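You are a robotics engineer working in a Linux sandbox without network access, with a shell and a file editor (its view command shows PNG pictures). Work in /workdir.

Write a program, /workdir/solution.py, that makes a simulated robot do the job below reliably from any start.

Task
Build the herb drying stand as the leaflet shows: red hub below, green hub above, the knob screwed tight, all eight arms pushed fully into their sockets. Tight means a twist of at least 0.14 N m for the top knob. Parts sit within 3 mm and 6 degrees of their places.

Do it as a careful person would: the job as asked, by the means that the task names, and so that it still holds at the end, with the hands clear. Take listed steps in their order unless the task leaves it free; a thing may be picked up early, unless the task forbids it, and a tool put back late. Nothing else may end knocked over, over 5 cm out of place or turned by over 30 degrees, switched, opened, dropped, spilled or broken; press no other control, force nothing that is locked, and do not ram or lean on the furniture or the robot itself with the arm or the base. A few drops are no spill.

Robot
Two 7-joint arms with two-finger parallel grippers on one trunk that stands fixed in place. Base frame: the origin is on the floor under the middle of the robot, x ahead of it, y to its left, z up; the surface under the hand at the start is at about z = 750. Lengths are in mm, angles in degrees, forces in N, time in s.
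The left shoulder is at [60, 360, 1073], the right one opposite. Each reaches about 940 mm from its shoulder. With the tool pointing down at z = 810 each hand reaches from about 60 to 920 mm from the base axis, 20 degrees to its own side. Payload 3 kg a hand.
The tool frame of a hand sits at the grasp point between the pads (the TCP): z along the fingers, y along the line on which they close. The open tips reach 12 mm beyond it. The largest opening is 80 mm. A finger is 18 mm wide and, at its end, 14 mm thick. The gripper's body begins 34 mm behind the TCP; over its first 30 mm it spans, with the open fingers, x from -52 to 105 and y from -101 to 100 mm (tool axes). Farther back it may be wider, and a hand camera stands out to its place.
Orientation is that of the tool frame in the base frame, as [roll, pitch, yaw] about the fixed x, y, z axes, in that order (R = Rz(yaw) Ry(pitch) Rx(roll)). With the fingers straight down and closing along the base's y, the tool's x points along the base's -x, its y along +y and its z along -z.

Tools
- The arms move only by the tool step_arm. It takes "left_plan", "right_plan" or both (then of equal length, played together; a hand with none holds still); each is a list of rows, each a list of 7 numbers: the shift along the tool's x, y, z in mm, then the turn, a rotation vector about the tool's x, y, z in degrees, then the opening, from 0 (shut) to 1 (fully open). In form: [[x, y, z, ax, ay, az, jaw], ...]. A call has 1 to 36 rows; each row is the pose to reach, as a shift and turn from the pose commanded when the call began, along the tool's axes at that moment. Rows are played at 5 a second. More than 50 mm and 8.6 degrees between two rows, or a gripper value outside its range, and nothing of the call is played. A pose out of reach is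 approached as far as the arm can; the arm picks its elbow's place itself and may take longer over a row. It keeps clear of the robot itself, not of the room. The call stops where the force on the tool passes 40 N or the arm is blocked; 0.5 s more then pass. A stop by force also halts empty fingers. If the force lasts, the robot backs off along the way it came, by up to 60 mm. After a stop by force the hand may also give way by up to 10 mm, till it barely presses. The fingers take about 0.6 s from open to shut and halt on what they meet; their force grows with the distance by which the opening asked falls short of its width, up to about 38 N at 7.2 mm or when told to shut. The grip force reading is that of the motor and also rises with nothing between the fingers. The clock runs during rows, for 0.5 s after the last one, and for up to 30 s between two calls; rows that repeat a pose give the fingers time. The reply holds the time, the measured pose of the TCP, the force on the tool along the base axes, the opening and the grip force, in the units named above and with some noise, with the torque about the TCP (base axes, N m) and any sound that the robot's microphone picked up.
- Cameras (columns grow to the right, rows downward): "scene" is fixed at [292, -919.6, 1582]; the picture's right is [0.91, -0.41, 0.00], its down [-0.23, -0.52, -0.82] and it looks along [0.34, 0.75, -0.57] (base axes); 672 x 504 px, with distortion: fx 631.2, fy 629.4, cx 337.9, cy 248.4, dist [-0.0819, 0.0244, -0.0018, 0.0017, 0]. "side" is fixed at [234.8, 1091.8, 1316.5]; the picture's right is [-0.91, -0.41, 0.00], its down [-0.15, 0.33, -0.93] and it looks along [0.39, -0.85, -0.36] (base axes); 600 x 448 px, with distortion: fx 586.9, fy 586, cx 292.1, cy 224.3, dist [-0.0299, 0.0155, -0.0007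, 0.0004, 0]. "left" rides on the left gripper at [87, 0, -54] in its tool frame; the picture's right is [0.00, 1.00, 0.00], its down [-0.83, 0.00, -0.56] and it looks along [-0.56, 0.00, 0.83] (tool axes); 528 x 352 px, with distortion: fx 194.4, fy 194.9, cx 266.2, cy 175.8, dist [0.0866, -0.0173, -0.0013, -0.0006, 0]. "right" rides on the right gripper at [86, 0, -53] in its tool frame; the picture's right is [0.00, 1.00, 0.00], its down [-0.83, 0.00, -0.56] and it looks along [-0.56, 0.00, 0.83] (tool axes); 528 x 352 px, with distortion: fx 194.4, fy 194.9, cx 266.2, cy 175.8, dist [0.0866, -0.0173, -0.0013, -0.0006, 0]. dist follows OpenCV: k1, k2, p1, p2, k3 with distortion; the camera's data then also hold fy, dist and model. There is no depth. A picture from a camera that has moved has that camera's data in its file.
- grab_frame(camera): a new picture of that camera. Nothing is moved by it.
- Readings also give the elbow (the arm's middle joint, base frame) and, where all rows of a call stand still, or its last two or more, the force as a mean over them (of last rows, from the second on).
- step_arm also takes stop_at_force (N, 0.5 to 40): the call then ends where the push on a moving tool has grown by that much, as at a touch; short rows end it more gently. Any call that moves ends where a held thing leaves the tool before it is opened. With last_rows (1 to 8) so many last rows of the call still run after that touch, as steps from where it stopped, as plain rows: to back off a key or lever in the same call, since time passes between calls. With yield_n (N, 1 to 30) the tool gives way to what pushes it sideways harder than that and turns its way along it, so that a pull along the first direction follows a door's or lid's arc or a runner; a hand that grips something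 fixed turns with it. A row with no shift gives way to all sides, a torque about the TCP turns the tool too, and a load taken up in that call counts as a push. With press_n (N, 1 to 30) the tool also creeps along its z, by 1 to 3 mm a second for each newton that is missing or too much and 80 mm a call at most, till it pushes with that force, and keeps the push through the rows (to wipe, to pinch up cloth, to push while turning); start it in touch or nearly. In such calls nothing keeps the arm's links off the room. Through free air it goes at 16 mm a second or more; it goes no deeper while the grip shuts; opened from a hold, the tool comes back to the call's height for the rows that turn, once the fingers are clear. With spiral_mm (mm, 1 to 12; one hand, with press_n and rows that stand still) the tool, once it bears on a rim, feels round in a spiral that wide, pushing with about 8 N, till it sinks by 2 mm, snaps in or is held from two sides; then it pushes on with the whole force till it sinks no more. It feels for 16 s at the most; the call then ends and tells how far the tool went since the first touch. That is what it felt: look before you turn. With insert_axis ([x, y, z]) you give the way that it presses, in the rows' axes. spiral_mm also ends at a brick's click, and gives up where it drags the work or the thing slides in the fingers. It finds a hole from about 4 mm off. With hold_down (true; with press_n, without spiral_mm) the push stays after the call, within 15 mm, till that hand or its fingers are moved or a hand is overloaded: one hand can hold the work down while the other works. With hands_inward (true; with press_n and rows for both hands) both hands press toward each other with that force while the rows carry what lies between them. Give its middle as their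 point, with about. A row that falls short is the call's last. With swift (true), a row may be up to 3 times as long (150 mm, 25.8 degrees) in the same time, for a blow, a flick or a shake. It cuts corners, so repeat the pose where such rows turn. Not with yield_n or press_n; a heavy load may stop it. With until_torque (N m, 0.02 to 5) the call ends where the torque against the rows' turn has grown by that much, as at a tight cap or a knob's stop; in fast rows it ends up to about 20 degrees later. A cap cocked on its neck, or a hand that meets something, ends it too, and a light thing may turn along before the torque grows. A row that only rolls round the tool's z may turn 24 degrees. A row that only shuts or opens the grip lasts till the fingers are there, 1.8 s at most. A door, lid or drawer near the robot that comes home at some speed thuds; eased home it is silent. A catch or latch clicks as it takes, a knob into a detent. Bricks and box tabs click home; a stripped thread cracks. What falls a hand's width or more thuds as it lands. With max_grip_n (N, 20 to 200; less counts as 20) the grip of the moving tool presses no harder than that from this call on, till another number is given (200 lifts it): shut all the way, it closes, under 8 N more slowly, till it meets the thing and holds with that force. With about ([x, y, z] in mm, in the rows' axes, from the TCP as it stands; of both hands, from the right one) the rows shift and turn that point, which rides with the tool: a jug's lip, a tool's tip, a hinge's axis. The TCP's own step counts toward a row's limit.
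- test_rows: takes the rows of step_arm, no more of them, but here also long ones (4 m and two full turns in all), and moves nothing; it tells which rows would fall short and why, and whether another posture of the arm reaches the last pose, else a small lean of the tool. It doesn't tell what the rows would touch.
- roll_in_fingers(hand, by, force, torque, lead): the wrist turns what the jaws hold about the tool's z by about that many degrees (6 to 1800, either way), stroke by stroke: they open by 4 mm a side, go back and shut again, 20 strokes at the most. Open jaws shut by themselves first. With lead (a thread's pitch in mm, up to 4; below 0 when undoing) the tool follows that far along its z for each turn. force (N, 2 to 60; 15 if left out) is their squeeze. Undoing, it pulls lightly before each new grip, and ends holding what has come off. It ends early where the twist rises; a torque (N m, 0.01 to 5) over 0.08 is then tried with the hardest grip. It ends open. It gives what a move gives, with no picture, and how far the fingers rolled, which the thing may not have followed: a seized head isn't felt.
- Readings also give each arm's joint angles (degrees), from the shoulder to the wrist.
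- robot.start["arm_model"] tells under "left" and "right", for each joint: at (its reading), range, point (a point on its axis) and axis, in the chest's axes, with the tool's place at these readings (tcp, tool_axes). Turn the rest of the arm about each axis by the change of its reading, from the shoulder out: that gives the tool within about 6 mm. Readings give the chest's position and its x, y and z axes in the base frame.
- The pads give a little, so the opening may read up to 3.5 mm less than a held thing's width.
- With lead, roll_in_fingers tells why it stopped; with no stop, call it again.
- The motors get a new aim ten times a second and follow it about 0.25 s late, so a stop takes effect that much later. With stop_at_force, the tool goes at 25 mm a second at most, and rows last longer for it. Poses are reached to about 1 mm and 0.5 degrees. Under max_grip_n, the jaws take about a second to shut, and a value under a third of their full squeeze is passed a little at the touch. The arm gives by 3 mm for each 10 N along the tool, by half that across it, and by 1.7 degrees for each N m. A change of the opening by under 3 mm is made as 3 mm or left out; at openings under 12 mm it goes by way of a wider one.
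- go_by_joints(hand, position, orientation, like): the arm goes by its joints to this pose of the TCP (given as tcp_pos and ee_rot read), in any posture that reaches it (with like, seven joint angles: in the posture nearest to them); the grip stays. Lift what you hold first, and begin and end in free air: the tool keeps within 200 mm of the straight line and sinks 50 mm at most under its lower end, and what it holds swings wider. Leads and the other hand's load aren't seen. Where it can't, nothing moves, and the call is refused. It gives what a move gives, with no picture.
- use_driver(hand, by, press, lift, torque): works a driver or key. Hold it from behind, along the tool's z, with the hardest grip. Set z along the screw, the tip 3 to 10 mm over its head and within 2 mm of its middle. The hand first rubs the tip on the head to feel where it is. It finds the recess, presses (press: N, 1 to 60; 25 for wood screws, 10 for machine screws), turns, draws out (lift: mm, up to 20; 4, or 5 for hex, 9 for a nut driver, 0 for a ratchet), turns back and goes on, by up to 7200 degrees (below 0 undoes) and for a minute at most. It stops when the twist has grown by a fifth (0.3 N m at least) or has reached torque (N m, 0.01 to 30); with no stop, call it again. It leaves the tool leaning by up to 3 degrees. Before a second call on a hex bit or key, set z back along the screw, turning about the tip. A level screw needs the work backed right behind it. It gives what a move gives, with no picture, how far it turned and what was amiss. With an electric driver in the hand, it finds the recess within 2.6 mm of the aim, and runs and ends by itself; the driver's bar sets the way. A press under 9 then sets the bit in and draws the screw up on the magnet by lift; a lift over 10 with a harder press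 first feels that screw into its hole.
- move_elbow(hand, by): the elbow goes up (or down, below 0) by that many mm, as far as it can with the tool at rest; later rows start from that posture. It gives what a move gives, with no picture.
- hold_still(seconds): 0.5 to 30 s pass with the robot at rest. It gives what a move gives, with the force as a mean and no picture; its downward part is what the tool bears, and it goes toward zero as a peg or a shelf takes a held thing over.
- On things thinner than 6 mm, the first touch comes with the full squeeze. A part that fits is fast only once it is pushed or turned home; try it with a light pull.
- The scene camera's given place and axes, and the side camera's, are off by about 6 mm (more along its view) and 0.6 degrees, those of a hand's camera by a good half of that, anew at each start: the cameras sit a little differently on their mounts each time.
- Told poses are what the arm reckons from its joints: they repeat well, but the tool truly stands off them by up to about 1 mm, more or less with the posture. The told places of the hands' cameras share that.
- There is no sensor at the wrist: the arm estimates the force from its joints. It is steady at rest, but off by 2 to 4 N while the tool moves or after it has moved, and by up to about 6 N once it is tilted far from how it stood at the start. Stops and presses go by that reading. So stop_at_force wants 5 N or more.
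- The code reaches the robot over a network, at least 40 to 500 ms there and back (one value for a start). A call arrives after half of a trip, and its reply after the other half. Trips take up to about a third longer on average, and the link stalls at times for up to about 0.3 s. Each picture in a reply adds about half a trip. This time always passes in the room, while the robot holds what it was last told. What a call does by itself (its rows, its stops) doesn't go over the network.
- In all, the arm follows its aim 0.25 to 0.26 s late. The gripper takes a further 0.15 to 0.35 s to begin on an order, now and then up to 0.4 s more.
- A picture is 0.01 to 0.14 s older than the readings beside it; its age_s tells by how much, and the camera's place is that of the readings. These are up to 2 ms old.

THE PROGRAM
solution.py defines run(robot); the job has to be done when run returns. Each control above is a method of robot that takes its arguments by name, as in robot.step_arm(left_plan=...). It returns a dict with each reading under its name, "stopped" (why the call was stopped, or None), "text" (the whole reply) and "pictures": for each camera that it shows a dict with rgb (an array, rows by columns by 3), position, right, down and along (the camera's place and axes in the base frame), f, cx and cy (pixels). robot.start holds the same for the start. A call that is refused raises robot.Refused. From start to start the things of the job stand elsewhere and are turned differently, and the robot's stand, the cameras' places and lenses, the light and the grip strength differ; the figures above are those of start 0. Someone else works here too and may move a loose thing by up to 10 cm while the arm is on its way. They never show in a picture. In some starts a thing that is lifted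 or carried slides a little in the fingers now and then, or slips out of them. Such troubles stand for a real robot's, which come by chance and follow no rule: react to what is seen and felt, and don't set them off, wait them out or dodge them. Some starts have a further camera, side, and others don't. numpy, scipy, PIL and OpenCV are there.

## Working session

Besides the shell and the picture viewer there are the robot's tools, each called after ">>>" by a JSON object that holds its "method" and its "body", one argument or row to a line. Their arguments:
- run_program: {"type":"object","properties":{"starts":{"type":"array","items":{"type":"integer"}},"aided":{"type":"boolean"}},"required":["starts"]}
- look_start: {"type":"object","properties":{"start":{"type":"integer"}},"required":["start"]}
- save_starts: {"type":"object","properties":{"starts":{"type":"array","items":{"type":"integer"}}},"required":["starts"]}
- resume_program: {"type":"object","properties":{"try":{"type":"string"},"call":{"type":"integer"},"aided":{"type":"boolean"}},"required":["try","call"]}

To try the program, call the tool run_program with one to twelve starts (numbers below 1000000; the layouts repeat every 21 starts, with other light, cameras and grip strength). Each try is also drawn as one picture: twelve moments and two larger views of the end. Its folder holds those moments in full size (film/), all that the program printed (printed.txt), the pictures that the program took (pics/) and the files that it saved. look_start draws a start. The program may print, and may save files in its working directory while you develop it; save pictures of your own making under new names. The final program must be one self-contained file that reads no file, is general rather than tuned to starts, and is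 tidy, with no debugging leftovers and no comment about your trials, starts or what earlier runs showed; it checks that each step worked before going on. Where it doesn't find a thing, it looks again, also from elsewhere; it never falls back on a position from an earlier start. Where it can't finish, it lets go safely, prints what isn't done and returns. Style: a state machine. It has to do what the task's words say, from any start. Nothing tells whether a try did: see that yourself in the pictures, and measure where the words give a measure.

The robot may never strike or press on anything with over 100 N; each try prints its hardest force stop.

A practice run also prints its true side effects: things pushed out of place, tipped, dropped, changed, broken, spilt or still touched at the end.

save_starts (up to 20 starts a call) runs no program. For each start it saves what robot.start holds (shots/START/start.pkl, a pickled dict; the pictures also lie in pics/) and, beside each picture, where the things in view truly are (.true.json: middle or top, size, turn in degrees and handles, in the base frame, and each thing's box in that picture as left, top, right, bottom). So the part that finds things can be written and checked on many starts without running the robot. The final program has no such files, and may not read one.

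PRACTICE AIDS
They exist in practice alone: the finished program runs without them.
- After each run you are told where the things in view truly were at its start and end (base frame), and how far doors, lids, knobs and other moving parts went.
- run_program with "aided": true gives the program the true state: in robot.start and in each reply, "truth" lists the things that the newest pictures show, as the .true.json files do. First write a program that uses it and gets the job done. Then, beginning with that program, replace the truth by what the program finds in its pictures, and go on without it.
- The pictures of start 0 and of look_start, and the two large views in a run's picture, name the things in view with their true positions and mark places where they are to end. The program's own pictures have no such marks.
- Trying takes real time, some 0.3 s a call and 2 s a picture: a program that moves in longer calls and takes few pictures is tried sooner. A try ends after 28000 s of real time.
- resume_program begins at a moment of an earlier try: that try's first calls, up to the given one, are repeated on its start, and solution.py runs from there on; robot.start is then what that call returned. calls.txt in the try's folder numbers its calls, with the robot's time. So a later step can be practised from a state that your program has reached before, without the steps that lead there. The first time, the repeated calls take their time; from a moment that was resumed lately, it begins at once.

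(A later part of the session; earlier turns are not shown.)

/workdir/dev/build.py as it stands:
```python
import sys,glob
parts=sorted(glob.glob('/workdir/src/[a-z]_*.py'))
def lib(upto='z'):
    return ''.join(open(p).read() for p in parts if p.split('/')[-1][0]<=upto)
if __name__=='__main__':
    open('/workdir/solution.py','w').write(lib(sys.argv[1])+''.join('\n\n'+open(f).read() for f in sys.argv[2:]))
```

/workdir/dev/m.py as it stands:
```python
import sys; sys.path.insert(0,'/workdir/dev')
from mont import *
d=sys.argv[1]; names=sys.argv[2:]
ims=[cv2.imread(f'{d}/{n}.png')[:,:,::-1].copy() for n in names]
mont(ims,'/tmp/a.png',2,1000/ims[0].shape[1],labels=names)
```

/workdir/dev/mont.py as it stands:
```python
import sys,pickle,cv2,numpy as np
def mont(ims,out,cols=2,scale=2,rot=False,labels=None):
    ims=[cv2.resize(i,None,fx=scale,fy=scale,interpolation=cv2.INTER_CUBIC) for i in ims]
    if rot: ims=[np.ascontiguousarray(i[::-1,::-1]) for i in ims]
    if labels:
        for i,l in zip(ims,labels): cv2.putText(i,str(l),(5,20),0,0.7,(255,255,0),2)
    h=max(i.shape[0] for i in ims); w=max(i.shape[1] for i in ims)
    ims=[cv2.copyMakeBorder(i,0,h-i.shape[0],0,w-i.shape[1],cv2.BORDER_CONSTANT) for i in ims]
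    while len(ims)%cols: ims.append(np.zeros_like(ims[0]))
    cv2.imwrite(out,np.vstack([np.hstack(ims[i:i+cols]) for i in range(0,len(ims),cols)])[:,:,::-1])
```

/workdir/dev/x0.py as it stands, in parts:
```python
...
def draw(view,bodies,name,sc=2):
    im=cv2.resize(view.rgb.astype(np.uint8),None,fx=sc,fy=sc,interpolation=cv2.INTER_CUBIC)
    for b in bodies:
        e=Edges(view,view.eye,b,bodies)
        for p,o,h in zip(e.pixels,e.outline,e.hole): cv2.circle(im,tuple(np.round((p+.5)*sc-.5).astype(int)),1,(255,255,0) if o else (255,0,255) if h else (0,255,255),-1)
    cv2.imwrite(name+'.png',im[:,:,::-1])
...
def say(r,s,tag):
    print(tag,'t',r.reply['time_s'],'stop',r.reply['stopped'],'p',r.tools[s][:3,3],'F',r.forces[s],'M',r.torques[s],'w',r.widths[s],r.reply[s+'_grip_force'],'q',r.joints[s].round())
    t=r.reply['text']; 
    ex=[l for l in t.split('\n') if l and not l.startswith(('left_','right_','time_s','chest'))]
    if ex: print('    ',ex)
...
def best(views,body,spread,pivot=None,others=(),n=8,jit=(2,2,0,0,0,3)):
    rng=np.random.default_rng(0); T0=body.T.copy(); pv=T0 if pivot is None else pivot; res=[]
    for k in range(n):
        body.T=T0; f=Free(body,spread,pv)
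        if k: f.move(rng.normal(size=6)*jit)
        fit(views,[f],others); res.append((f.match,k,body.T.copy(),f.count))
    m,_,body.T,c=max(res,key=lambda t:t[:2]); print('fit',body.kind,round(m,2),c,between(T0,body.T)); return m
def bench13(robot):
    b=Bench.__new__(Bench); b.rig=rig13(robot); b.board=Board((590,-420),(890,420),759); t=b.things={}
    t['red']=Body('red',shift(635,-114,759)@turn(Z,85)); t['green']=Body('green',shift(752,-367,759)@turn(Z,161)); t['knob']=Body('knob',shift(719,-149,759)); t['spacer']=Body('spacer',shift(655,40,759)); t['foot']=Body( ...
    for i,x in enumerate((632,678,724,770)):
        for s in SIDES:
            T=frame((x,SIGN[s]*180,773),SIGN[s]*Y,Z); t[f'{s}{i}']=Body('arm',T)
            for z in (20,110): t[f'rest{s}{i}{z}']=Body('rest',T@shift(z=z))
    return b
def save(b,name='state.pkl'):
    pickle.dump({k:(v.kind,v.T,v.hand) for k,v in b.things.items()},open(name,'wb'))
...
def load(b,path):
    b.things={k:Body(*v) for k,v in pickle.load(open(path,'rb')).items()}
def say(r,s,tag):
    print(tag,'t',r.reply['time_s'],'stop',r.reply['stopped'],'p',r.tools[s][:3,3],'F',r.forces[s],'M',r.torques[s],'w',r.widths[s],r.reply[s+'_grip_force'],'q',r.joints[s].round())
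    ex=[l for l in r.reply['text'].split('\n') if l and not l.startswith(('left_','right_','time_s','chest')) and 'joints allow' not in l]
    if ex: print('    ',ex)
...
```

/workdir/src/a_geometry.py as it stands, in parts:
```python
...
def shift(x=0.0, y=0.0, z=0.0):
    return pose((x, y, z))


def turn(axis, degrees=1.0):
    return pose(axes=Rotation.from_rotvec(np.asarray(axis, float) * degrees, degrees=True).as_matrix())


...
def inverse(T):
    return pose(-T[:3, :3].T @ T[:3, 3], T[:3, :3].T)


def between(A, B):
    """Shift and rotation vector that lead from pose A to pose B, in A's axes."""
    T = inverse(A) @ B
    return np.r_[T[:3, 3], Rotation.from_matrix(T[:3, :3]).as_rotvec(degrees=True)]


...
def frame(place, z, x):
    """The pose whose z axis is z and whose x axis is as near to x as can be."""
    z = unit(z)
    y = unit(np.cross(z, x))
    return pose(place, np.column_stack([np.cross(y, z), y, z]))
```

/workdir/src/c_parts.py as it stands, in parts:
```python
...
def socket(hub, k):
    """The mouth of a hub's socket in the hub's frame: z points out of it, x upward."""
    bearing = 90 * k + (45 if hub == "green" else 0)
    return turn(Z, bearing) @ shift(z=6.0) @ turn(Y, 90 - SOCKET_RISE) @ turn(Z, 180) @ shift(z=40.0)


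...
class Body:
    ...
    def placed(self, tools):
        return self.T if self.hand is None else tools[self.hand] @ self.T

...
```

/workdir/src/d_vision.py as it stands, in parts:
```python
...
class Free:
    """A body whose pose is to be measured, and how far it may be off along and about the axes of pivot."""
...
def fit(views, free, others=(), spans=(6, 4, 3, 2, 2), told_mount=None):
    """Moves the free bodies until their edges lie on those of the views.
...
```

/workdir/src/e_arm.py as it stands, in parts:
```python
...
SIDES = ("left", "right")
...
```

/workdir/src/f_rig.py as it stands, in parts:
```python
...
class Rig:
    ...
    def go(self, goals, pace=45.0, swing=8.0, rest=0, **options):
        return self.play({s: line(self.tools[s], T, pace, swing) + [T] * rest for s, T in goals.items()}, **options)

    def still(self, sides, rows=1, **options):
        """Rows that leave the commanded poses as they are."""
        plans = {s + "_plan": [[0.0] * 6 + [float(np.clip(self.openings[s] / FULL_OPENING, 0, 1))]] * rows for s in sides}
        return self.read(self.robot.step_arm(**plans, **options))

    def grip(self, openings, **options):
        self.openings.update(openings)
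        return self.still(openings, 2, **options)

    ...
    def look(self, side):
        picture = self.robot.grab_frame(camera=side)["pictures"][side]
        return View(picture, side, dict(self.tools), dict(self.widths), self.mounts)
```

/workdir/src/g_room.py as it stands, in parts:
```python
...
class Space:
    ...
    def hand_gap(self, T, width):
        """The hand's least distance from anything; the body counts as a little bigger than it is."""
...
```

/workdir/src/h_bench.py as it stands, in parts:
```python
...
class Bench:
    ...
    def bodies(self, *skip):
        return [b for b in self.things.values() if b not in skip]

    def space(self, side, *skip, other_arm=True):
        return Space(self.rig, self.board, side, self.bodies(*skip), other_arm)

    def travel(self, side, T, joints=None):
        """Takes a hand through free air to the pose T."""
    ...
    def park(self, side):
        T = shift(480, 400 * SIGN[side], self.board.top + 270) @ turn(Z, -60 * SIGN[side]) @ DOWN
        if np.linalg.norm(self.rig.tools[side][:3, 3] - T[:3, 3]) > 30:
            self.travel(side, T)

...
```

View /tmp/a.png

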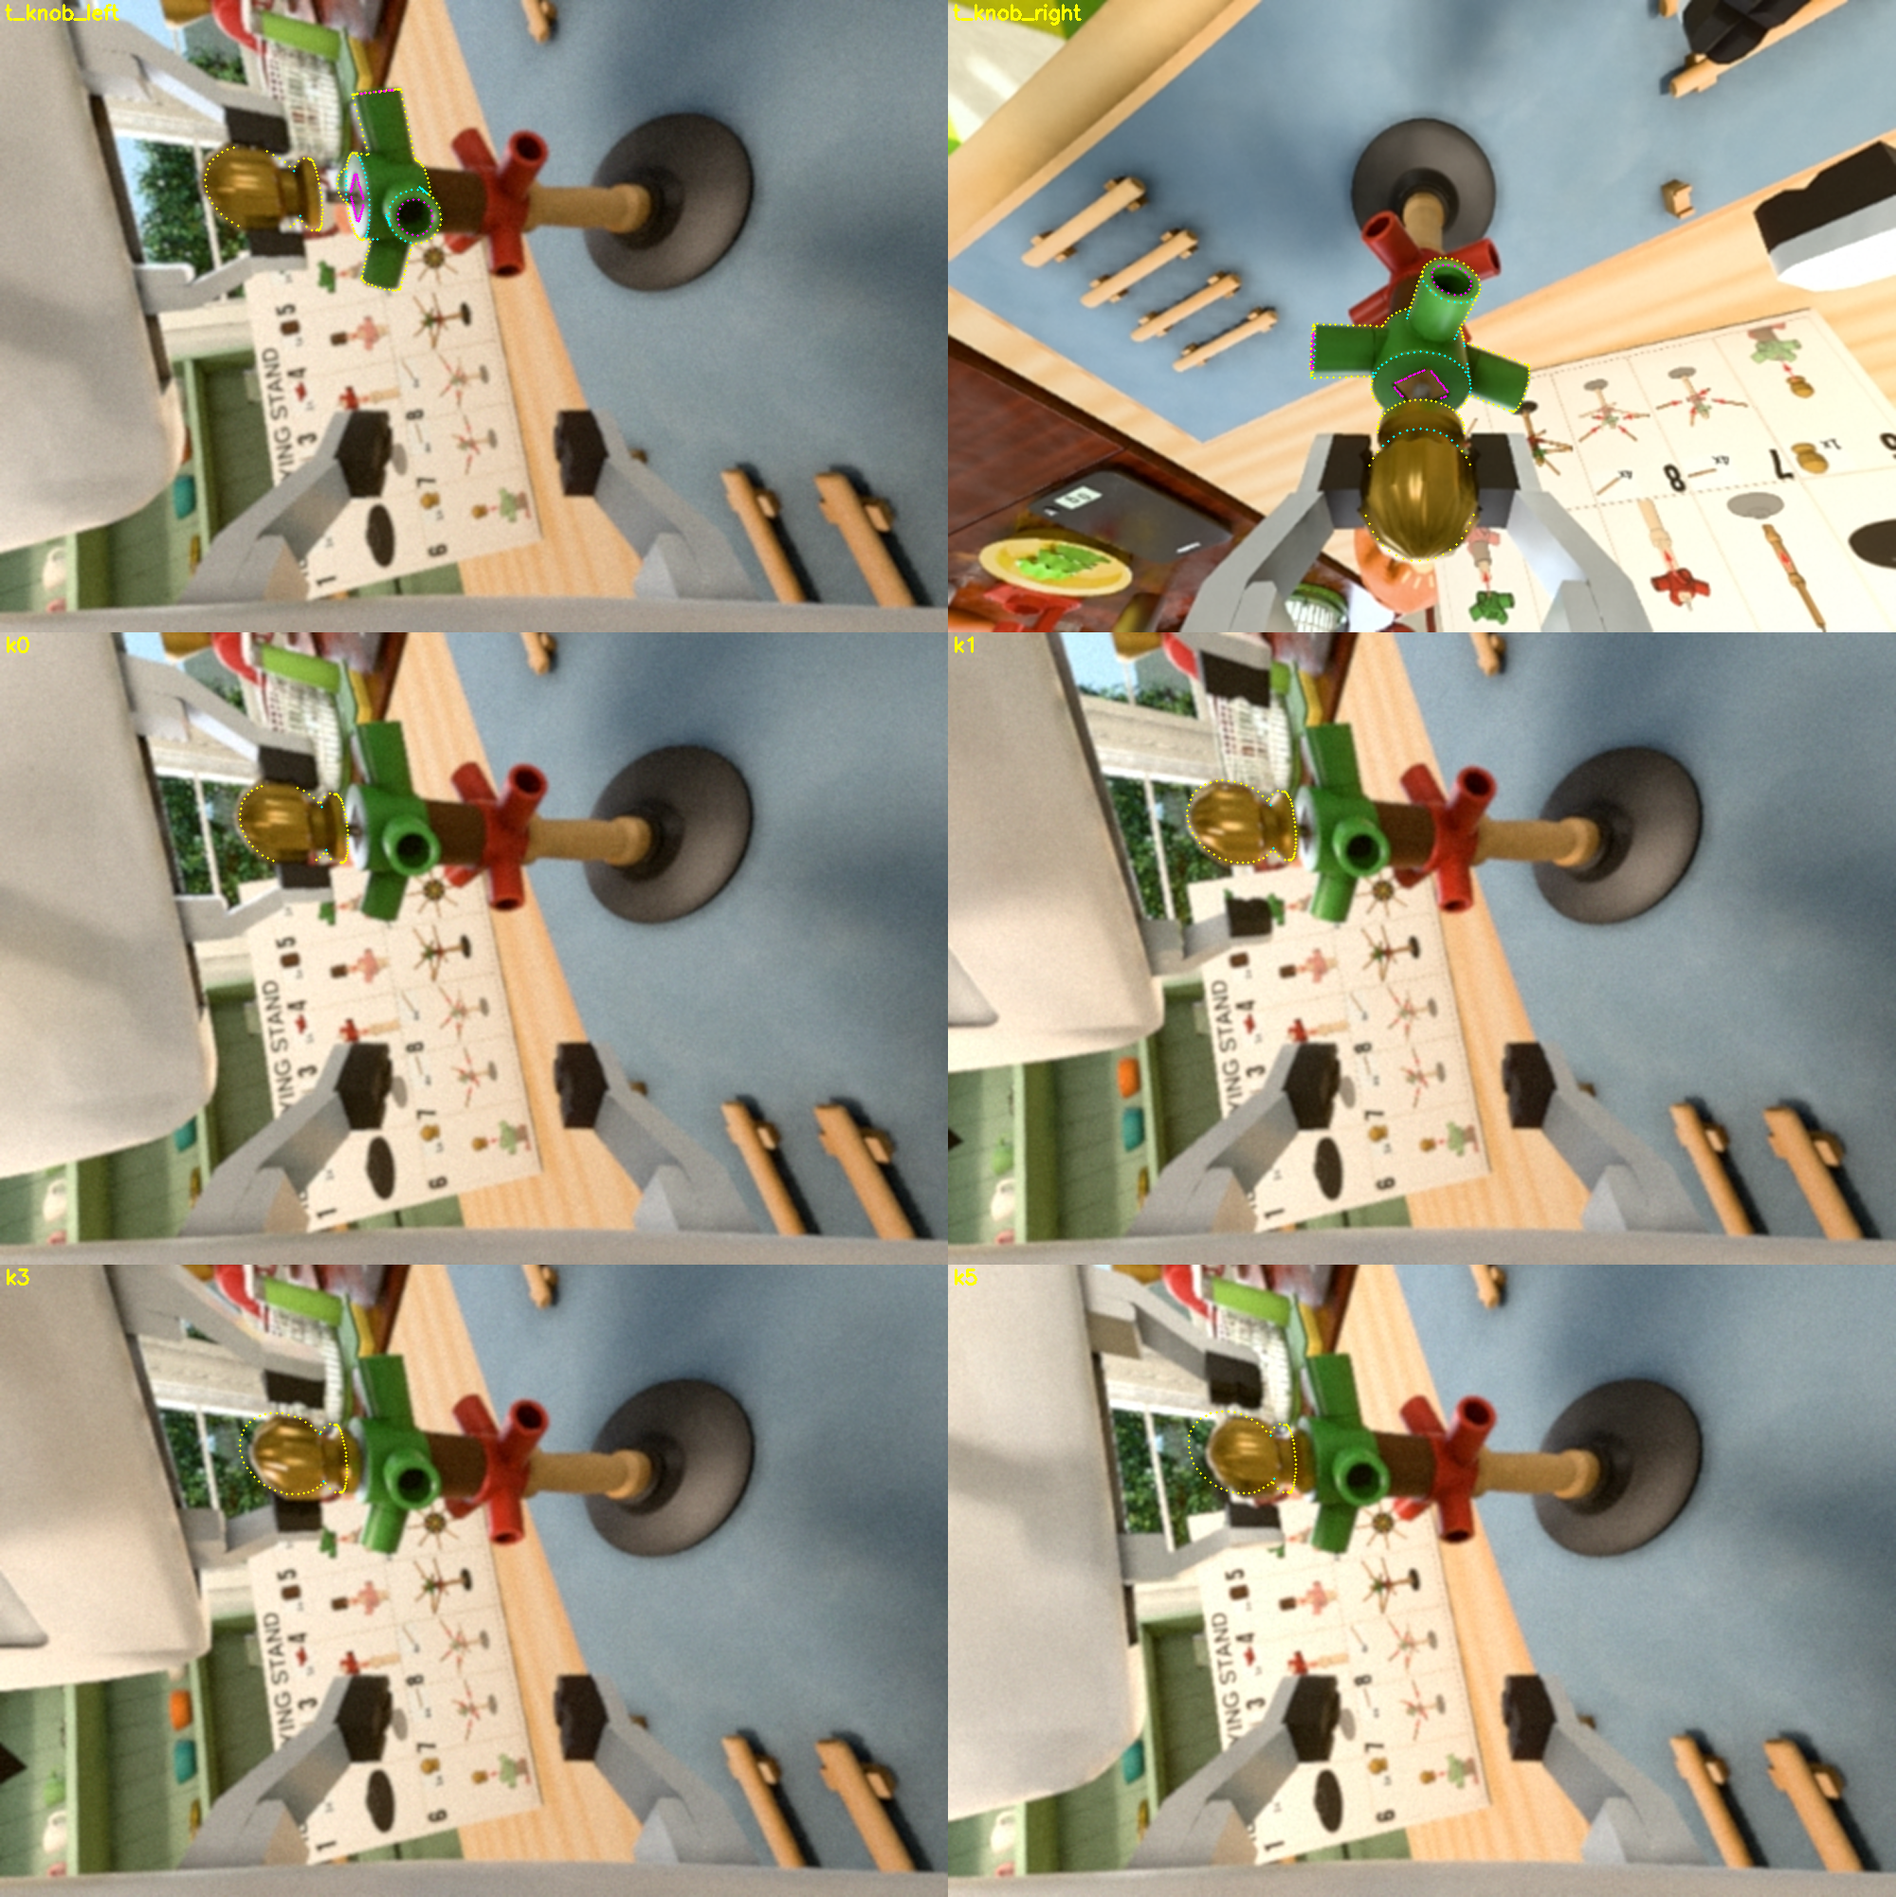

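```bash
cd /workdir; cat > dev/x1.py <<'E'
def run(robot):
    b=bench13(robot); r=b.rig; load(b,'/workdir/runs/011_start13/state.pkl'); t=b.things; side='right'
    knob=t['knob']; knob.hand=None; knob.T=shift(751,-1,974); green=t['green']
    T=frame((751,-1.5,993),-Z,r.tools[side][:3,0])
    r.go({side:T},pace=5); r.go({side:T},pace=5)
    # free-air turn for the baseline
    for a in (5,5,5,5,-5,-5,-5,-5,-10,-10,5,5):
        T=T@turn(Z,a); r.go({side:T},swing=2,rest=3); print('free',a,r.torques[side][2],r.forces[side])
    r.grip({side:0}); r.still([side],4); say(r,side,'shut')
    g0=green.T.copy()
    for i,a in enumerate([2]*10+[5]*4+[10]*3):
        T=T@turn(Z,a); r.go({side:T},swing=2,rest=3); M=r.torques[side][2]
        v=r.look('left'); f=fit([v],[Free(green,[1,1,.5,.6,.6,6])],b.bodies(green,knob),spans=(10,8,6,4,3,2,2))[0]
        print(i,a,'Mz',M,r.forces[side],'green',between(g0,green.T),round(f.match,2),[l for l in r.reply['text'].split('\n') if 'sound' in l or 'heard' in l])
    r.grip({side:45}); r.still([side],4); say(r,side,'open')
E
python3 dev/build.py h dev/x0.py dev/x1.py
```

```text
(no output)
```

>>> {"method": "resume_program", "body": {
  "try": "011_start13",
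  "call": 181,
  "aided": true
}}

```text
start 13: the program ran to its end; ended at 590 s after 54 calls; force stops 0; side effects: none; picture: runs/012_start13/film.png
truly, at the start (base frame, mm): herb stand post middle [850.0, 241.0, 782.0], turned 147.0 degrees; hub spacer middle [655.0, 40.0, 774.0], turned -90.0 degrees; drying arm middle [770.0, 245.0, 773.0], turned 0.0 degrees; drying arm middle [724.0, 245.0, 773.0], turned 0.0 degrees; drying arm middle [678.0, 245.0, 773.0], turned 0.0 degrees; drying arm middle [632.0, 245.0, 773.0], turned 0.0 degrees; red hub middle [635.0, -114.0, 772.0], turned 85.0 degrees; drying arm middle [770.0, -245.0, 773.0], turned 0.0 degrees; drying arm middle [724.0, -245.0, 773.0], turned 0.0 degrees; drying arm middle [678.0, -245.0, 773.0], turned 0.0 degrees; drying arm middle [632.0, -245.0, 773.0], turned 0.0 degrees; green hub middle [752.0, -367.0, 772.0], turned 161.0 degrees; top knob middle [719.0, -149.0, 775.0], turned 85.0 degrees; herb stand work board middle [740.0, 0.0, 765.0], turned -90.0 degrees; herb stand foot middle [790.0, 0.0, 773.0], turned -90.0 degrees
truly, at the end (base frame, mm): herb stand post middle [751.0, -1.0, 876.0], turned -93.0 degrees; hub spacer middle [751.0, -1.0, 933.0], turned -93.0 degrees; drying arm middle [770.0, 245.0, 773.0], turned 0.0 degrees; drying arm middle [724.0, 245.0, 773.0], turned 0.0 degrees; drying arm middle [678.0, 245.0, 773.0], turned 0.0 degrees; drying arm middle [632.0, 245.0, 773.0], turned 0.0 degrees; red hub middle [751.0, -1.0, 905.0], turned 87.0 degrees; drying arm middle [770.0, -245.0, 773.0], turned 0.0 degrees; drying arm middle [724.0, -245.0, 773.0], turned 0.0 degrees; drying arm middle [678.0, -245.0, 773.0], turned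 0.0 degrees; drying arm middle [632.0, -245.0, 773.0], turned 0.0 degrees; green hub middle [751.0, -1.0, 961.0], turned 177.0 degrees; top knob middle [751.0, -1.0, 990.0], turned -143.0 degrees; herb stand foot middle [751.0, -1.0, 773.0], turned -91.0 degrees; herb stand work board middle [740.0, 0.0, 765.0], turned -90.0 degrees; herb stand leaflet middle [1092.0, 49.0, 883.0], turned -101.0 degrees
free 5 -0.03 [ 0.1  1.7 -0.5]
free 5 0.12 [ 1.2  0.3 -0.2]
free 5 -0.04 [-0.4  0.3  0.1]
free 5 0.08 [-0.5  1.   0.5]
free -5 -0.1 [0.2 0.3 0.5]
free -5 -0.12 [-0.7  0.6 -0.4]
free -5 0.06 [1.7 1.  1.1]
free -5 -0.02 [0.2 1.2 0.6]
free -10 -0.07 [-1.3  1.8 -1. ]
free -10 -0.07 [0.3 1.  0.9]
free 5 -0.09 [ 0.3  1.2 -0.6]
free 5 -0.14 [ 0.   0.9 -1.1]
shut t 550.6 stop None p [751.   -1.3 993. ] F [ 0.1  1.  -1.2] M [ 0.05 -0.1  -0.15] w 27.9 21.8 q [27. 51.  1. 52. -1. 77. 34.]
0 2 Mz -0.16 [ 0.3  1.3 -0.5] green [ 0.85 -0.59 -0.16 -0.41 -0.07 -1.85] 0.55 []
1 2 Mz -0.16 [ 0.2  1.4 -0.9] green [ 1.1  -0.63 -0.19 -0.86 -0.36 -3.5 ] 0.51 []
2 2 Mz 0.05 [-0.7  1.2  0.4] green [ 1.58 -0.89 -0.14 -1.15 -0.42 -4.39] 0.5 []
3 2 Mz 0.08 [-0.6  1.6  0.2] green [ 1.66 -1.05 -0.17 -1.38 -0.5  -4.52] 0.49 []
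4 2 Mz 0.07 [1.2 1.1 0.4] green [ 1.86 -1.2  -0.24 -1.46 -0.6  -4.59] 0.48 []
5 2 Mz 0.08 [0.9 1.3 0. ] green [ 1.82 -1.34 -0.2  -1.23 -0.64 -4.67] 0.49 []
6 2 Mz 0.04 [ 0.5  0.8 -0.4] green [ 1.68 -1.33 -0.13 -1.26 -0.8  -4.52] 0.5 []
7 2 Mz -0.1 [ 0.1 -0.1  0.3] green [ 1.65 -1.34 -0.12 -1.11 -0.66 -4.35] 0.5 []
8 2 Mz 0.01 [0.9 0.9 1.2] green [ 1.94 -1.09 -0.16 -1.31 -0.52 -4.7 ] 0.5 []
9 2 Mz 0.13 [0.5 0.4 1.6] green [ 1.98 -1.29 -0.25 -1.4  -0.38 -4.99] 0.47 []
10 5 Mz 0.33 [-0.9  1.1  1.5] green [ 2.14 -1.51 -0.27 -1.47 -0.48 -5.24] 0.47 []
11 5 Mz 0.26 [-1.1  1.6  1.5] green [ 1.95 -1.13 -0.23 -1.66 -0.54 -5.7 ] 0.5 []
12 5 Mz 0.43 [0.1 0.7 0.5] green [ 1.63 -0.88 -0.4  -1.73 -0.76 -5.95] 0.48 []
13 5 Mz 0.25 [0.1 0.8 3.1] green [ 1.41 -0.95 -0.65 -1.6  -0.77 -5.95] 0.49 []
14 10 Mz 0.03 [0.5 0.7 2.3] green [ 1.28 -0.72 -0.82 -1.45 -0.71 -6.05] 0.51 []
15 10 Mz 0.1 [-0.5  0.8 -0.3] green [ 1.18 -1.14 -1.11 -1.25 -0.9  -5.86] 0.53 []
16 10 Mz 1.91 [-14.   -4.9   1.2] green [ 2.18 -1.67 -1.16 -0.75 -0.49 -6.55] 0.47 []
open t 590.3 stop None p [749.9   1.  992.3] F [-14.8  -4.9   0.6] M [ 0.42 -1.12  1.72] w 45.3 0.0 q [32. 50. -8. 56.  6. 74. 98.]
```

```bash
cd /workdir; cat > dev/x1.py <<'E'
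def run(robot):
    b=bench13(robot); r=b.rig; load(b,'/workdir/runs/011_start13/state.pkl'); t=b.things
    knob=t['knob']; knob.hand=None; knob.T=shift(751,-1,974); green=t['green']; red=t['red']
    red.T=shift(751,-1,892); green.T=shift(751,-1,948); t['spacer'].T=shift(751,-1,918); t['post'].T=shift(751,-1,765)
    r.go({'right':shift(z=45)@r.tools['right']})
    b.park('left'); b.park('right')
    G=shift(z=85)@frame((0,0,0),-X,Z)@turn(Y,-17)@shift(z=-3)
    print(G)
    arms={}; socks={}
    for side in SIDES:
        body=arms[side]=t[side+'2']; r.grip({side:30}); T=body.T@G; print(b.space(side).hand_gap(T,30))
        b.travel(side,shift(z=45)@T); v=r.look(side); best([v],body,[.5,3,3,2,.3,.1],body.T@shift(z=65),others=b.bodies(body),jit=(0,1,1,0,0,0)); draw(v,[body],'p_'+side)
        T=body.T@G; r.go({side:shift(z=12)@T},pace=20); r.go({side:T},pace=10); say(r,side,'at')
        r.grip({side:0}); say(r,side,'shut'); body.T=inverse(r.tools[side])@body.T; body.hand=side
        r.go({side:shift(z=50)@r.tools[side]},pace=20)
        v=r.look(side); best([v],body,[1.5,1,1.5,1,3,.1],body.T@shift(z=85),jit=(1,0,1,0,1,0)); draw(v,[body],'h_'+side)
        socks[side]=socket('red',1 if side=='left' else 3)
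    def tgt(s,z): return red.T@socks[s]@shift(z=z)@inverse(arms[s].T)
    for s in SIDES:
        b.travel(s,shift(z=30)@tgt(s,40)); say(r,s,'near')
    for z,up in ((40,30),(15,0),(4,0)):
        r.go({s:shift(z=up)@tgt(s,z) for s in SIDES},pace=10)
        vs=[r.look(s) for s in SIDES]
        fs=[Free(red,[1.5,1.5,.5,.5,.5,2])]+[Free(arms[s],[.5,.5,.5,.5,.5,.1],arms[s].T@shift(z=85)) for s in SIDES]; fit(vs,fs,b.bodies(red,*arms.values()))
        for v in vs: draw(v,[red,*arms.values(),green],f'i{z}_{v.side}',3)
        print(z,[(f.step,round(f.match,2),f.count) for f in fs])
        for s in SIDES: print('  rel',s,between(red.T@socks[s],arms[s].placed(r.tools)))
    save(b); print('READY',r.reply['time_s'])
    for z in (2,0,-2,-4,-6,-8,-11,-14,-17,-20,-23,-26):
        r.go({s:tgt(s,z) for s in SIDES},pace=3,rest=2)
        for s in SIDES: say(r,s,f'z{z}'); print('     rel',s,between(red.T@socks[s],arms[s].placed(r.tools)))
        if abs(r.forces['left'][1])>30: break
    vs=[r.look(s) for s in SIDES]
    for v in vs: draw(v,[red,*arms.values(),green],f'j_{v.side}',3)
    for s in SIDES: arms[s].T=arms[s].placed(r.tools); arms[s].hand=None
    r.grip({s:30 for s in SIDES}); r.go({s:shift(z=40)@r.tools[s] for s in SIDES})
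    for s in SIDES: v=r.look(s); draw(v,[red,*arms.values(),green],f'k_{v.side}',3)
E
python3 dev/build.py h dev/x0.py dev/x1.py
```

```text
(no output)
```

>>> {"method": "resume_program", "body": {
  "try": "011_start13",
  "call": 181,
  "aided": true
}}

```text
start 13: the program ran to its end; ended at 587 s after 54 calls; force stops 0; side effects: none; picture: runs/013_start13/film.png
truly, at the start (base frame, mm): herb stand post middle [850.0, 241.0, 782.0], turned 147.0 degrees; hub spacer middle [655.0, 40.0, 774.0], turned -90.0 degrees; drying arm middle [770.0, 245.0, 773.0], turned 0.0 degrees; drying arm middle [724.0, 245.0, 773.0], turned 0.0 degrees; drying arm middle [678.0, 245.0, 773.0], turned 0.0 degrees; drying arm middle [632.0, 245.0, 773.0], turned 0.0 degrees; red hub middle [635.0, -114.0, 772.0], turned 85.0 degrees; drying arm middle [770.0, -245.0, 773.0], turned 0.0 degrees; drying arm middle [724.0, -245.0, 773.0], turned 0.0 degrees; drying arm middle [678.0, -245.0, 773.0], turned 0.0 degrees; drying arm middle [632.0, -245.0, 773.0], turned 0.0 degrees; green hub middle [752.0, -367.0, 772.0], turned 161.0 degrees; top knob middle [719.0, -149.0, 775.0], turned 85.0 degrees; herb stand work board middle [740.0, 0.0, 765.0], turned -90.0 degrees; herb stand foot middle [790.0, 0.0, 773.0], turned -90.0 degrees
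truly, at the end (base frame, mm): herb stand post middle [751.0, -1.0, 876.0], turned -90.0 degrees; hub spacer middle [751.0, -1.0, 933.0], turned -90.0 degrees; drying arm middle [770.0, 245.0, 773.0], turned 0.0 degrees; drying arm middle [751.0, 83.0, 917.0], turned 89.0 degrees; drying arm middle [678.0, 245.0, 773.0], turned 0.0 degrees; drying arm middle [632.0, 245.0, 773.0], turned 0.0 degrees; red hub middle [751.0, -1.0, 905.0], turned 90.0 degrees; drying arm middle [770.0, -245.0, 773.0], turned 0.0 degrees; drying arm middle [751.0, -84.0, 917.0], turned -89.0 degrees; drying arm middle [678.0, -245.0, 773.0], turned 0.0 degrees; drying arm middle [632.0, -245.0, 773.0], turned 0.0 degrees; green hub middle [751.0, -1.0, 961.0], turned 180.0 degrees; top knob middle [751.0, -1.0, 990.0], turned -123.0 degrees; herb stand foot middle [751.0, -1.0, 773.0], turned -90.0 degrees; herb stand work board middle [740.0, 0.0, 765.0], turned -90.0 degrees; herb stand leaflet middle [1092.0, 49.0, 883.0], turned -101.0 degrees
F [-1.4  1.5  3.1] M [ 0.12 -0.37 -0.05] w 11.1 21.6 q [ 18.  41.   2.  79.   1.  60. -71.]
     rel right [-0.14  0.58 -7.76  0.1  -0.11 -0.08]
z-11 t 575.5 stop None p [750.6 109.  928.1] F [1.3 1.  0. ] M [-0.17  0.03 -0.07] w 11.1 22.1 q [ 16.  41.   5.  79.  -2.  59. -70.]
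     rel left [  0.     0.13 -11.12   0.02   0.2   -0.4 ]
z-11 t 575.5 stop None p [ 752. -111.  930.] F [-1.9  2.8  1.4] M [-0.18 -0.36 -0.13] w 11.1 22.0 q [ 18.  42.   2.  78.   0.  60. -71.]
     rel right [ -0.45  -0.23 -11.09   0.04   0.29   0.11]
z-14 t 576.8 stop None p [750.4 106.2 927. ] F [ 0.5  1.8 -0.1] M [-0.25  0.12 -0.15] w 11.1 21.5 q [ 16.  42.   5.  78.  -2.  59. -69.]
     rel left [ -0.06  -0.3  -14.11  -0.12   0.     0.08]
z-14 t 576.8 stop None p [ 751.9 -107.9  929.4] F [-1.1  3.3  0.8] M [-0.26 -0.43 -0.15] w 11.1 22.2 q [ 18.  42.   2.  78.   0.  60. -71.]
     rel right [ -0.21  -0.14 -14.24   0.04   0.29   0.11]
z-17 t 578.0 stop None p [750.6 103.4 926.4] F [0.3 1.5 0.6] M [-0.08  0.08 -0.08] w 11.1 22.0 q [ 16.  42.   5.  78.  -2.  60. -69.]
     rel left [ -0.08  -0.11 -16.97  -0.12   0.1    0.08]
z-17 t 578.0 stop None p [ 751.3 -106.1  928.2] F [-1.6  1.8  0.5] M [-0.1  -0.56 -0.08] w 11.1 21.7 q [ 18.  42.   2.  78.   0.  60. -71.]
     rel right [ -0.15   0.55 -16.31   0.1   -0.21  -0.08]
z-20 t 579.5 stop None p [750.7 102.1 925.9] F [0.  3.6 0.2] M [-0.04  0.08 -0.2 ] w 11.1 22.3 q [ 16.  42.   5.  78.  -2.  59. -69.]
     rel left [  0.22   0.79 -18.35   0.42  -0.2    0.01]
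z-20 t 579.5 stop None p [ 751.9 -103.7  928.2] F [-1.1 -1.2  2.2] M [-0.15 -0.5  -0.09] w 11.1 22.2 q [ 18.  42.   2.  77.   0.  60. -71.]
     rel right [  0.48  -0.06 -18.62   0.1   -0.21  -0.08]
z-23 t 581.0 stop None p [751.9 102.2 926.6] F [ 0.6 11.8  2.3] M [-0.02  0.06 -0.12] w 11.1 21.7 q [ 16.  42.   5.  78.  -2.  59. -69.]
     rel left [  0.28   1.79 -18.08   0.28   0.2   -0.23]
z-23 t 581.0 stop None p [ 753.3 -103.5  928. ] F [-1.3 -8.7  3.4] M [-0.08 -0.29 -0.08] w 11.1 21.9 q [ 19.  42.   2.  77.   0.  60. -70.]
     rel right [ -0.25  -1.98 -18.85  -0.25   0.19   0.03]
z-26 t 582.7 stop None p [750.9  97.7 924.9] F [-0.2 18.   4.9] M [-0.13 -0.07 -0.06] w 11.1 21.8 q [ 16.  43.   6.  77.  -2.  59. -68.]
     rel left [  0.22   0.54 -22.87   0.13  -0.1   -0.06]
z-26 t 582.7 stop None p [ 752.1 -100.4  925.8] F [ -0.2 -15.6   5.6] M [ 0.15 -0.21  0.02] w 11.1 21.8 q [ 19.  43.   2.  77.  -0.  60. -70.]
     rel right [ -1.86  -0.89 -22.41  -0.31   0.39  -0.09]
```

```bash
cd /workdir; cut -c1-250 runs/013_start13/printed.txt | head -52; python3 dev/m.py runs/013_start13 i40_left i40_right i4_left i4_right k_left k_right
```

```text
[[-0.29  0.   -0.96  2.87]
 [ 0.    1.    0.    0.  ]
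 [ 0.96  0.   -0.29 85.88]
 [ 0.    0.    0.    1.  ]]
2.615726001466669
fit arm 0.95 101 [ 0.04  0.69  0.08  0.04  0.08 -0.  ]
at t 540.0 stop None p [724.6 266.1 775. ] F [0.6 0.5 1.6] M [ 0.05  0.08 -0.07] w 29.7 0.1 q [  -1.   46.    8.   97.   19.   37. -101.]
shut t 541.5 stop None p [724.6 266.1 775. ] F [1.2 0.3 1.1] M [ 0.02  0.19 -0.1 ] w 11.1 22.0 q [  -1.   46.    8.   97.   19.   37. -102.]
fit arm 0.94 71 [ 2.41  0.54  0.06 -0.08 -0.58 -0.  ]
2.615726001466669
fit arm 0.96 94 [-0.01 -0.47  1.05 -0.11 -0.05 -0.  ]
at t 552.8 stop None p [ 724.7 -267.2  776.4] F [-1.7  0.6  0.6] M [-0.01 -0.3  -0.15] w 30.0 0.1 q [  -1.   46.    7.   98.   20.   37. -102.]
shut t 554.2 stop None p [ 724.5 -267.4  775.5] F [-1.6  0.5  0.5] M [ 0.05 -0.23 -0.06] w 11.1 22.4 q [  -1.   46.    8.   98.   20.   37. -102.]
fit arm 0.98 44 [ 0.72 -0.93  0.71 -0.3   0.07 -0.  ]
near t 557.7 stop None p [749.7 159.5 971.2] F [ 0.4 -0.4  0.3] M [ 0.03  0.19 -0.06] w 11.1 21.6 q [ 12.  35.   4.  82.  -1.  62. -74.]
near t 559.2 stop None p [ 750.9 -160.5  972.2] F [1.  2.  0.9] M [-0.02 -0.01 -0.01] w 11.1 21.9 q [ 15.  35.   1.  82.   2.  62. -75.]
40 [(array([-0.13,  0.5 , -0.16,  0.02, -0.03, -0.48]), np.float64(0.74), 22), (array([ 0.  , -0.03,  0.12, -0.19,  0.12, -0.  ]), np.float64(0.99), 69), (array([ 0.03,  0.01,  0.18,  0.04, -0.17, -0.  ]), np.float64(0.99), 45)]
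  rel left [30.21 -1.07 47.71  0.15 -0.21  0.33]
  rel right [29.64 -0.55 48.24  0.68 -0.03 -0.11]
15 [(array([ 0.31, -0.43,  0.44, -0.39,  0.08,  0.62]), np.float64(0.87), 44), (array([ 0.08, -0.01,  0.2 , -0.04,  0.25,  0.  ]), np.float64(0.89), 69), (array([ 0.11,  0.01,  0.09,  0.02, -0.03, -0.  ]), np.float64(0.98), 45)]
  rel left [-1.23  0.65 15.45 -0.36  0.74 -0.29]
  rel right [ 0.87  1.12 14.61 -1.05 -0.75  0.12]
4 [(array([ 0.36, -0.5 ,  0.1 ,  0.11,  0.01,  0.07]), np.float64(0.87), 30), (array([-0.14,  0.  ,  0.19, -0.  ,  0.07,  0.  ]), np.float64(0.89), 69), (array([-0.05,  0.01,  0.21,  0.01, -0.07, -0.  ]), np.float64(0.95), 47)]
  rel left [-0.85 -0.34  4.6  -0.05  0.    0.2 ]
  rel right [-1.01 -0.28  4.05  0.1   0.19 -0.08]
READY 565.2
z2 t 567.4 stop None p [750.1 122.  931.2] F [0.9 0.9 0.3] M [-0.16  0.11  0.02] w 11.1 22.1 q [ 15.  40.   5.  80.  -2.  59. -70.]
     rel left [-0.31 -0.23  2.24  0.09  0.2  -0.28]
z2 t 567.4 stop None p [ 751.6 -123.1  933.4] F [-0.3  1.   0.5] M [ 0.01 -0.27 -0.1 ] w 11.1 21.9 q [ 18.  40.   2.  79.   0.  60. -72.]
     rel right [-0.21  0.31  1.47  0.1   0.19 -0.08]
z0 t 568.7 stop None p [751.1 120.4 931.6] F [-0.5  0.6  1.7] M [-0.02 -0.14 -0.13] w 11.1 22.2 q [ 15.  41.   5.  80.  -1.  59. -70.]
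     rel left [ 0.93  0.59  0.79 -0.03 -0.1   0.1 ]
z0 t 568.7 stop None p [ 752.2 -121.9  933.2] F [-0.6  0.4  0.3] M [-0.1  -0.27 -0.14] w 11.1 22.0 q [ 18.  41.   2.  79.   0.  60. -72.]
     rel right [-0.08 -0.29  0.27  0.1   0.19 -0.08]
z-2 t 570.0 stop None p [750.5 118.1 930.4] F [1.  3.2 1.8] M [-0.23  0.09 -0.08] w 11.1 22.2 q [ 15.  41.   5.  80.  -1.  59. -70.]
     rel left [ 0.5  -0.02 -1.74 -0.03 -0.2   0.1 ]
z-2 t 570.0 stop None p [ 751.1 -120.5  931.7] F [-1.4 -0.4 -0.2] M [-0.14 -0.32  0.01] w 11.1 22.1 q [ 18.  40.   2.  80.   1.  59. -72.]
     rel right [-0.57  0.71 -1.5   0.04 -0.21  0.11]
z-4 t 571.4 stop None p [750.  114.9 927.5] F [0.1 0.1 0.7] M [-0.02  0.   -0.11] w 11.1 22.0 q [ 15.  41.   5.  80.  -2.  59. -70.]
     rel left [-2.53 -1.2  -5.56 -0.48  0.5  -0.12]
z-4 t 571.4 stop None p [ 752.2 -117.1  932.7] F [-1.2  1.1  0.8] M [ 0.01 -0.26 -0.01] w 11.1 22.0 q [ 18.  41.   2.  79.   1.  60. -72.]
     rel right [ 1.44 -0.45 -4.51  0.01 -0.31  0.2 ]
z-6 t 572.7 stop None p [750.6 114.7 929.7] F [ 0.4 -0.4 -0.6] M [ 0.05  0.17 -0.09] w 11.1 22.2 q [ 15.  41.   5.  79.  -1.  59. -70.]
     rel left [ 0.54  0.64 -5.2   0.36 -0.1   0.21]
z-6 t 572.7 stop None p [ 751.6 -115.7  931.7] F [-1.9  1.6  3.3] M [ 0.03 -0.36  0.02] w 11.1 22.1 q [ 18.  41.   2.  78.   0.  60. -71.]
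     rel right [ 0.25 -0.43 -6.11 -0.38  0.09 -0.21]
z-8 t 574.0 stop None p [751.1 112.  928.7] F [-1.3  0.   0.8] M [-0.06 -0.15 -0.11] w 11.1 22.2 q [ 15.  41.   5.  79.  -2.  59. -70.]
     rel left [ 0.26  0.42 -8.07 -0.12 -0.1   0.08]
z-8 t 574.0 stop None p [ 751.3 -114.3  930.6] F [-1.4  1.5  3.1] M [ 0.12 -0.37 -0.05] w 11.1 21.6 q [ 18.  41.   2.  79.   1.  60. -71.]
     rel right [-0.14  0.58 -7.76  0.1  -0.11 -0.08]
z-11 t 575.5 stop None p [750.6 109.  928.1] F [1.3 1.  0. ] M [-0.17  0.03 -0.07] w 11.1 22.1 q [ 16.  41.   5.  79.  -2.  59. -70.]
     rel left [  0.     0.13 -11.12   0.02   0.2   -0.4 ]
```

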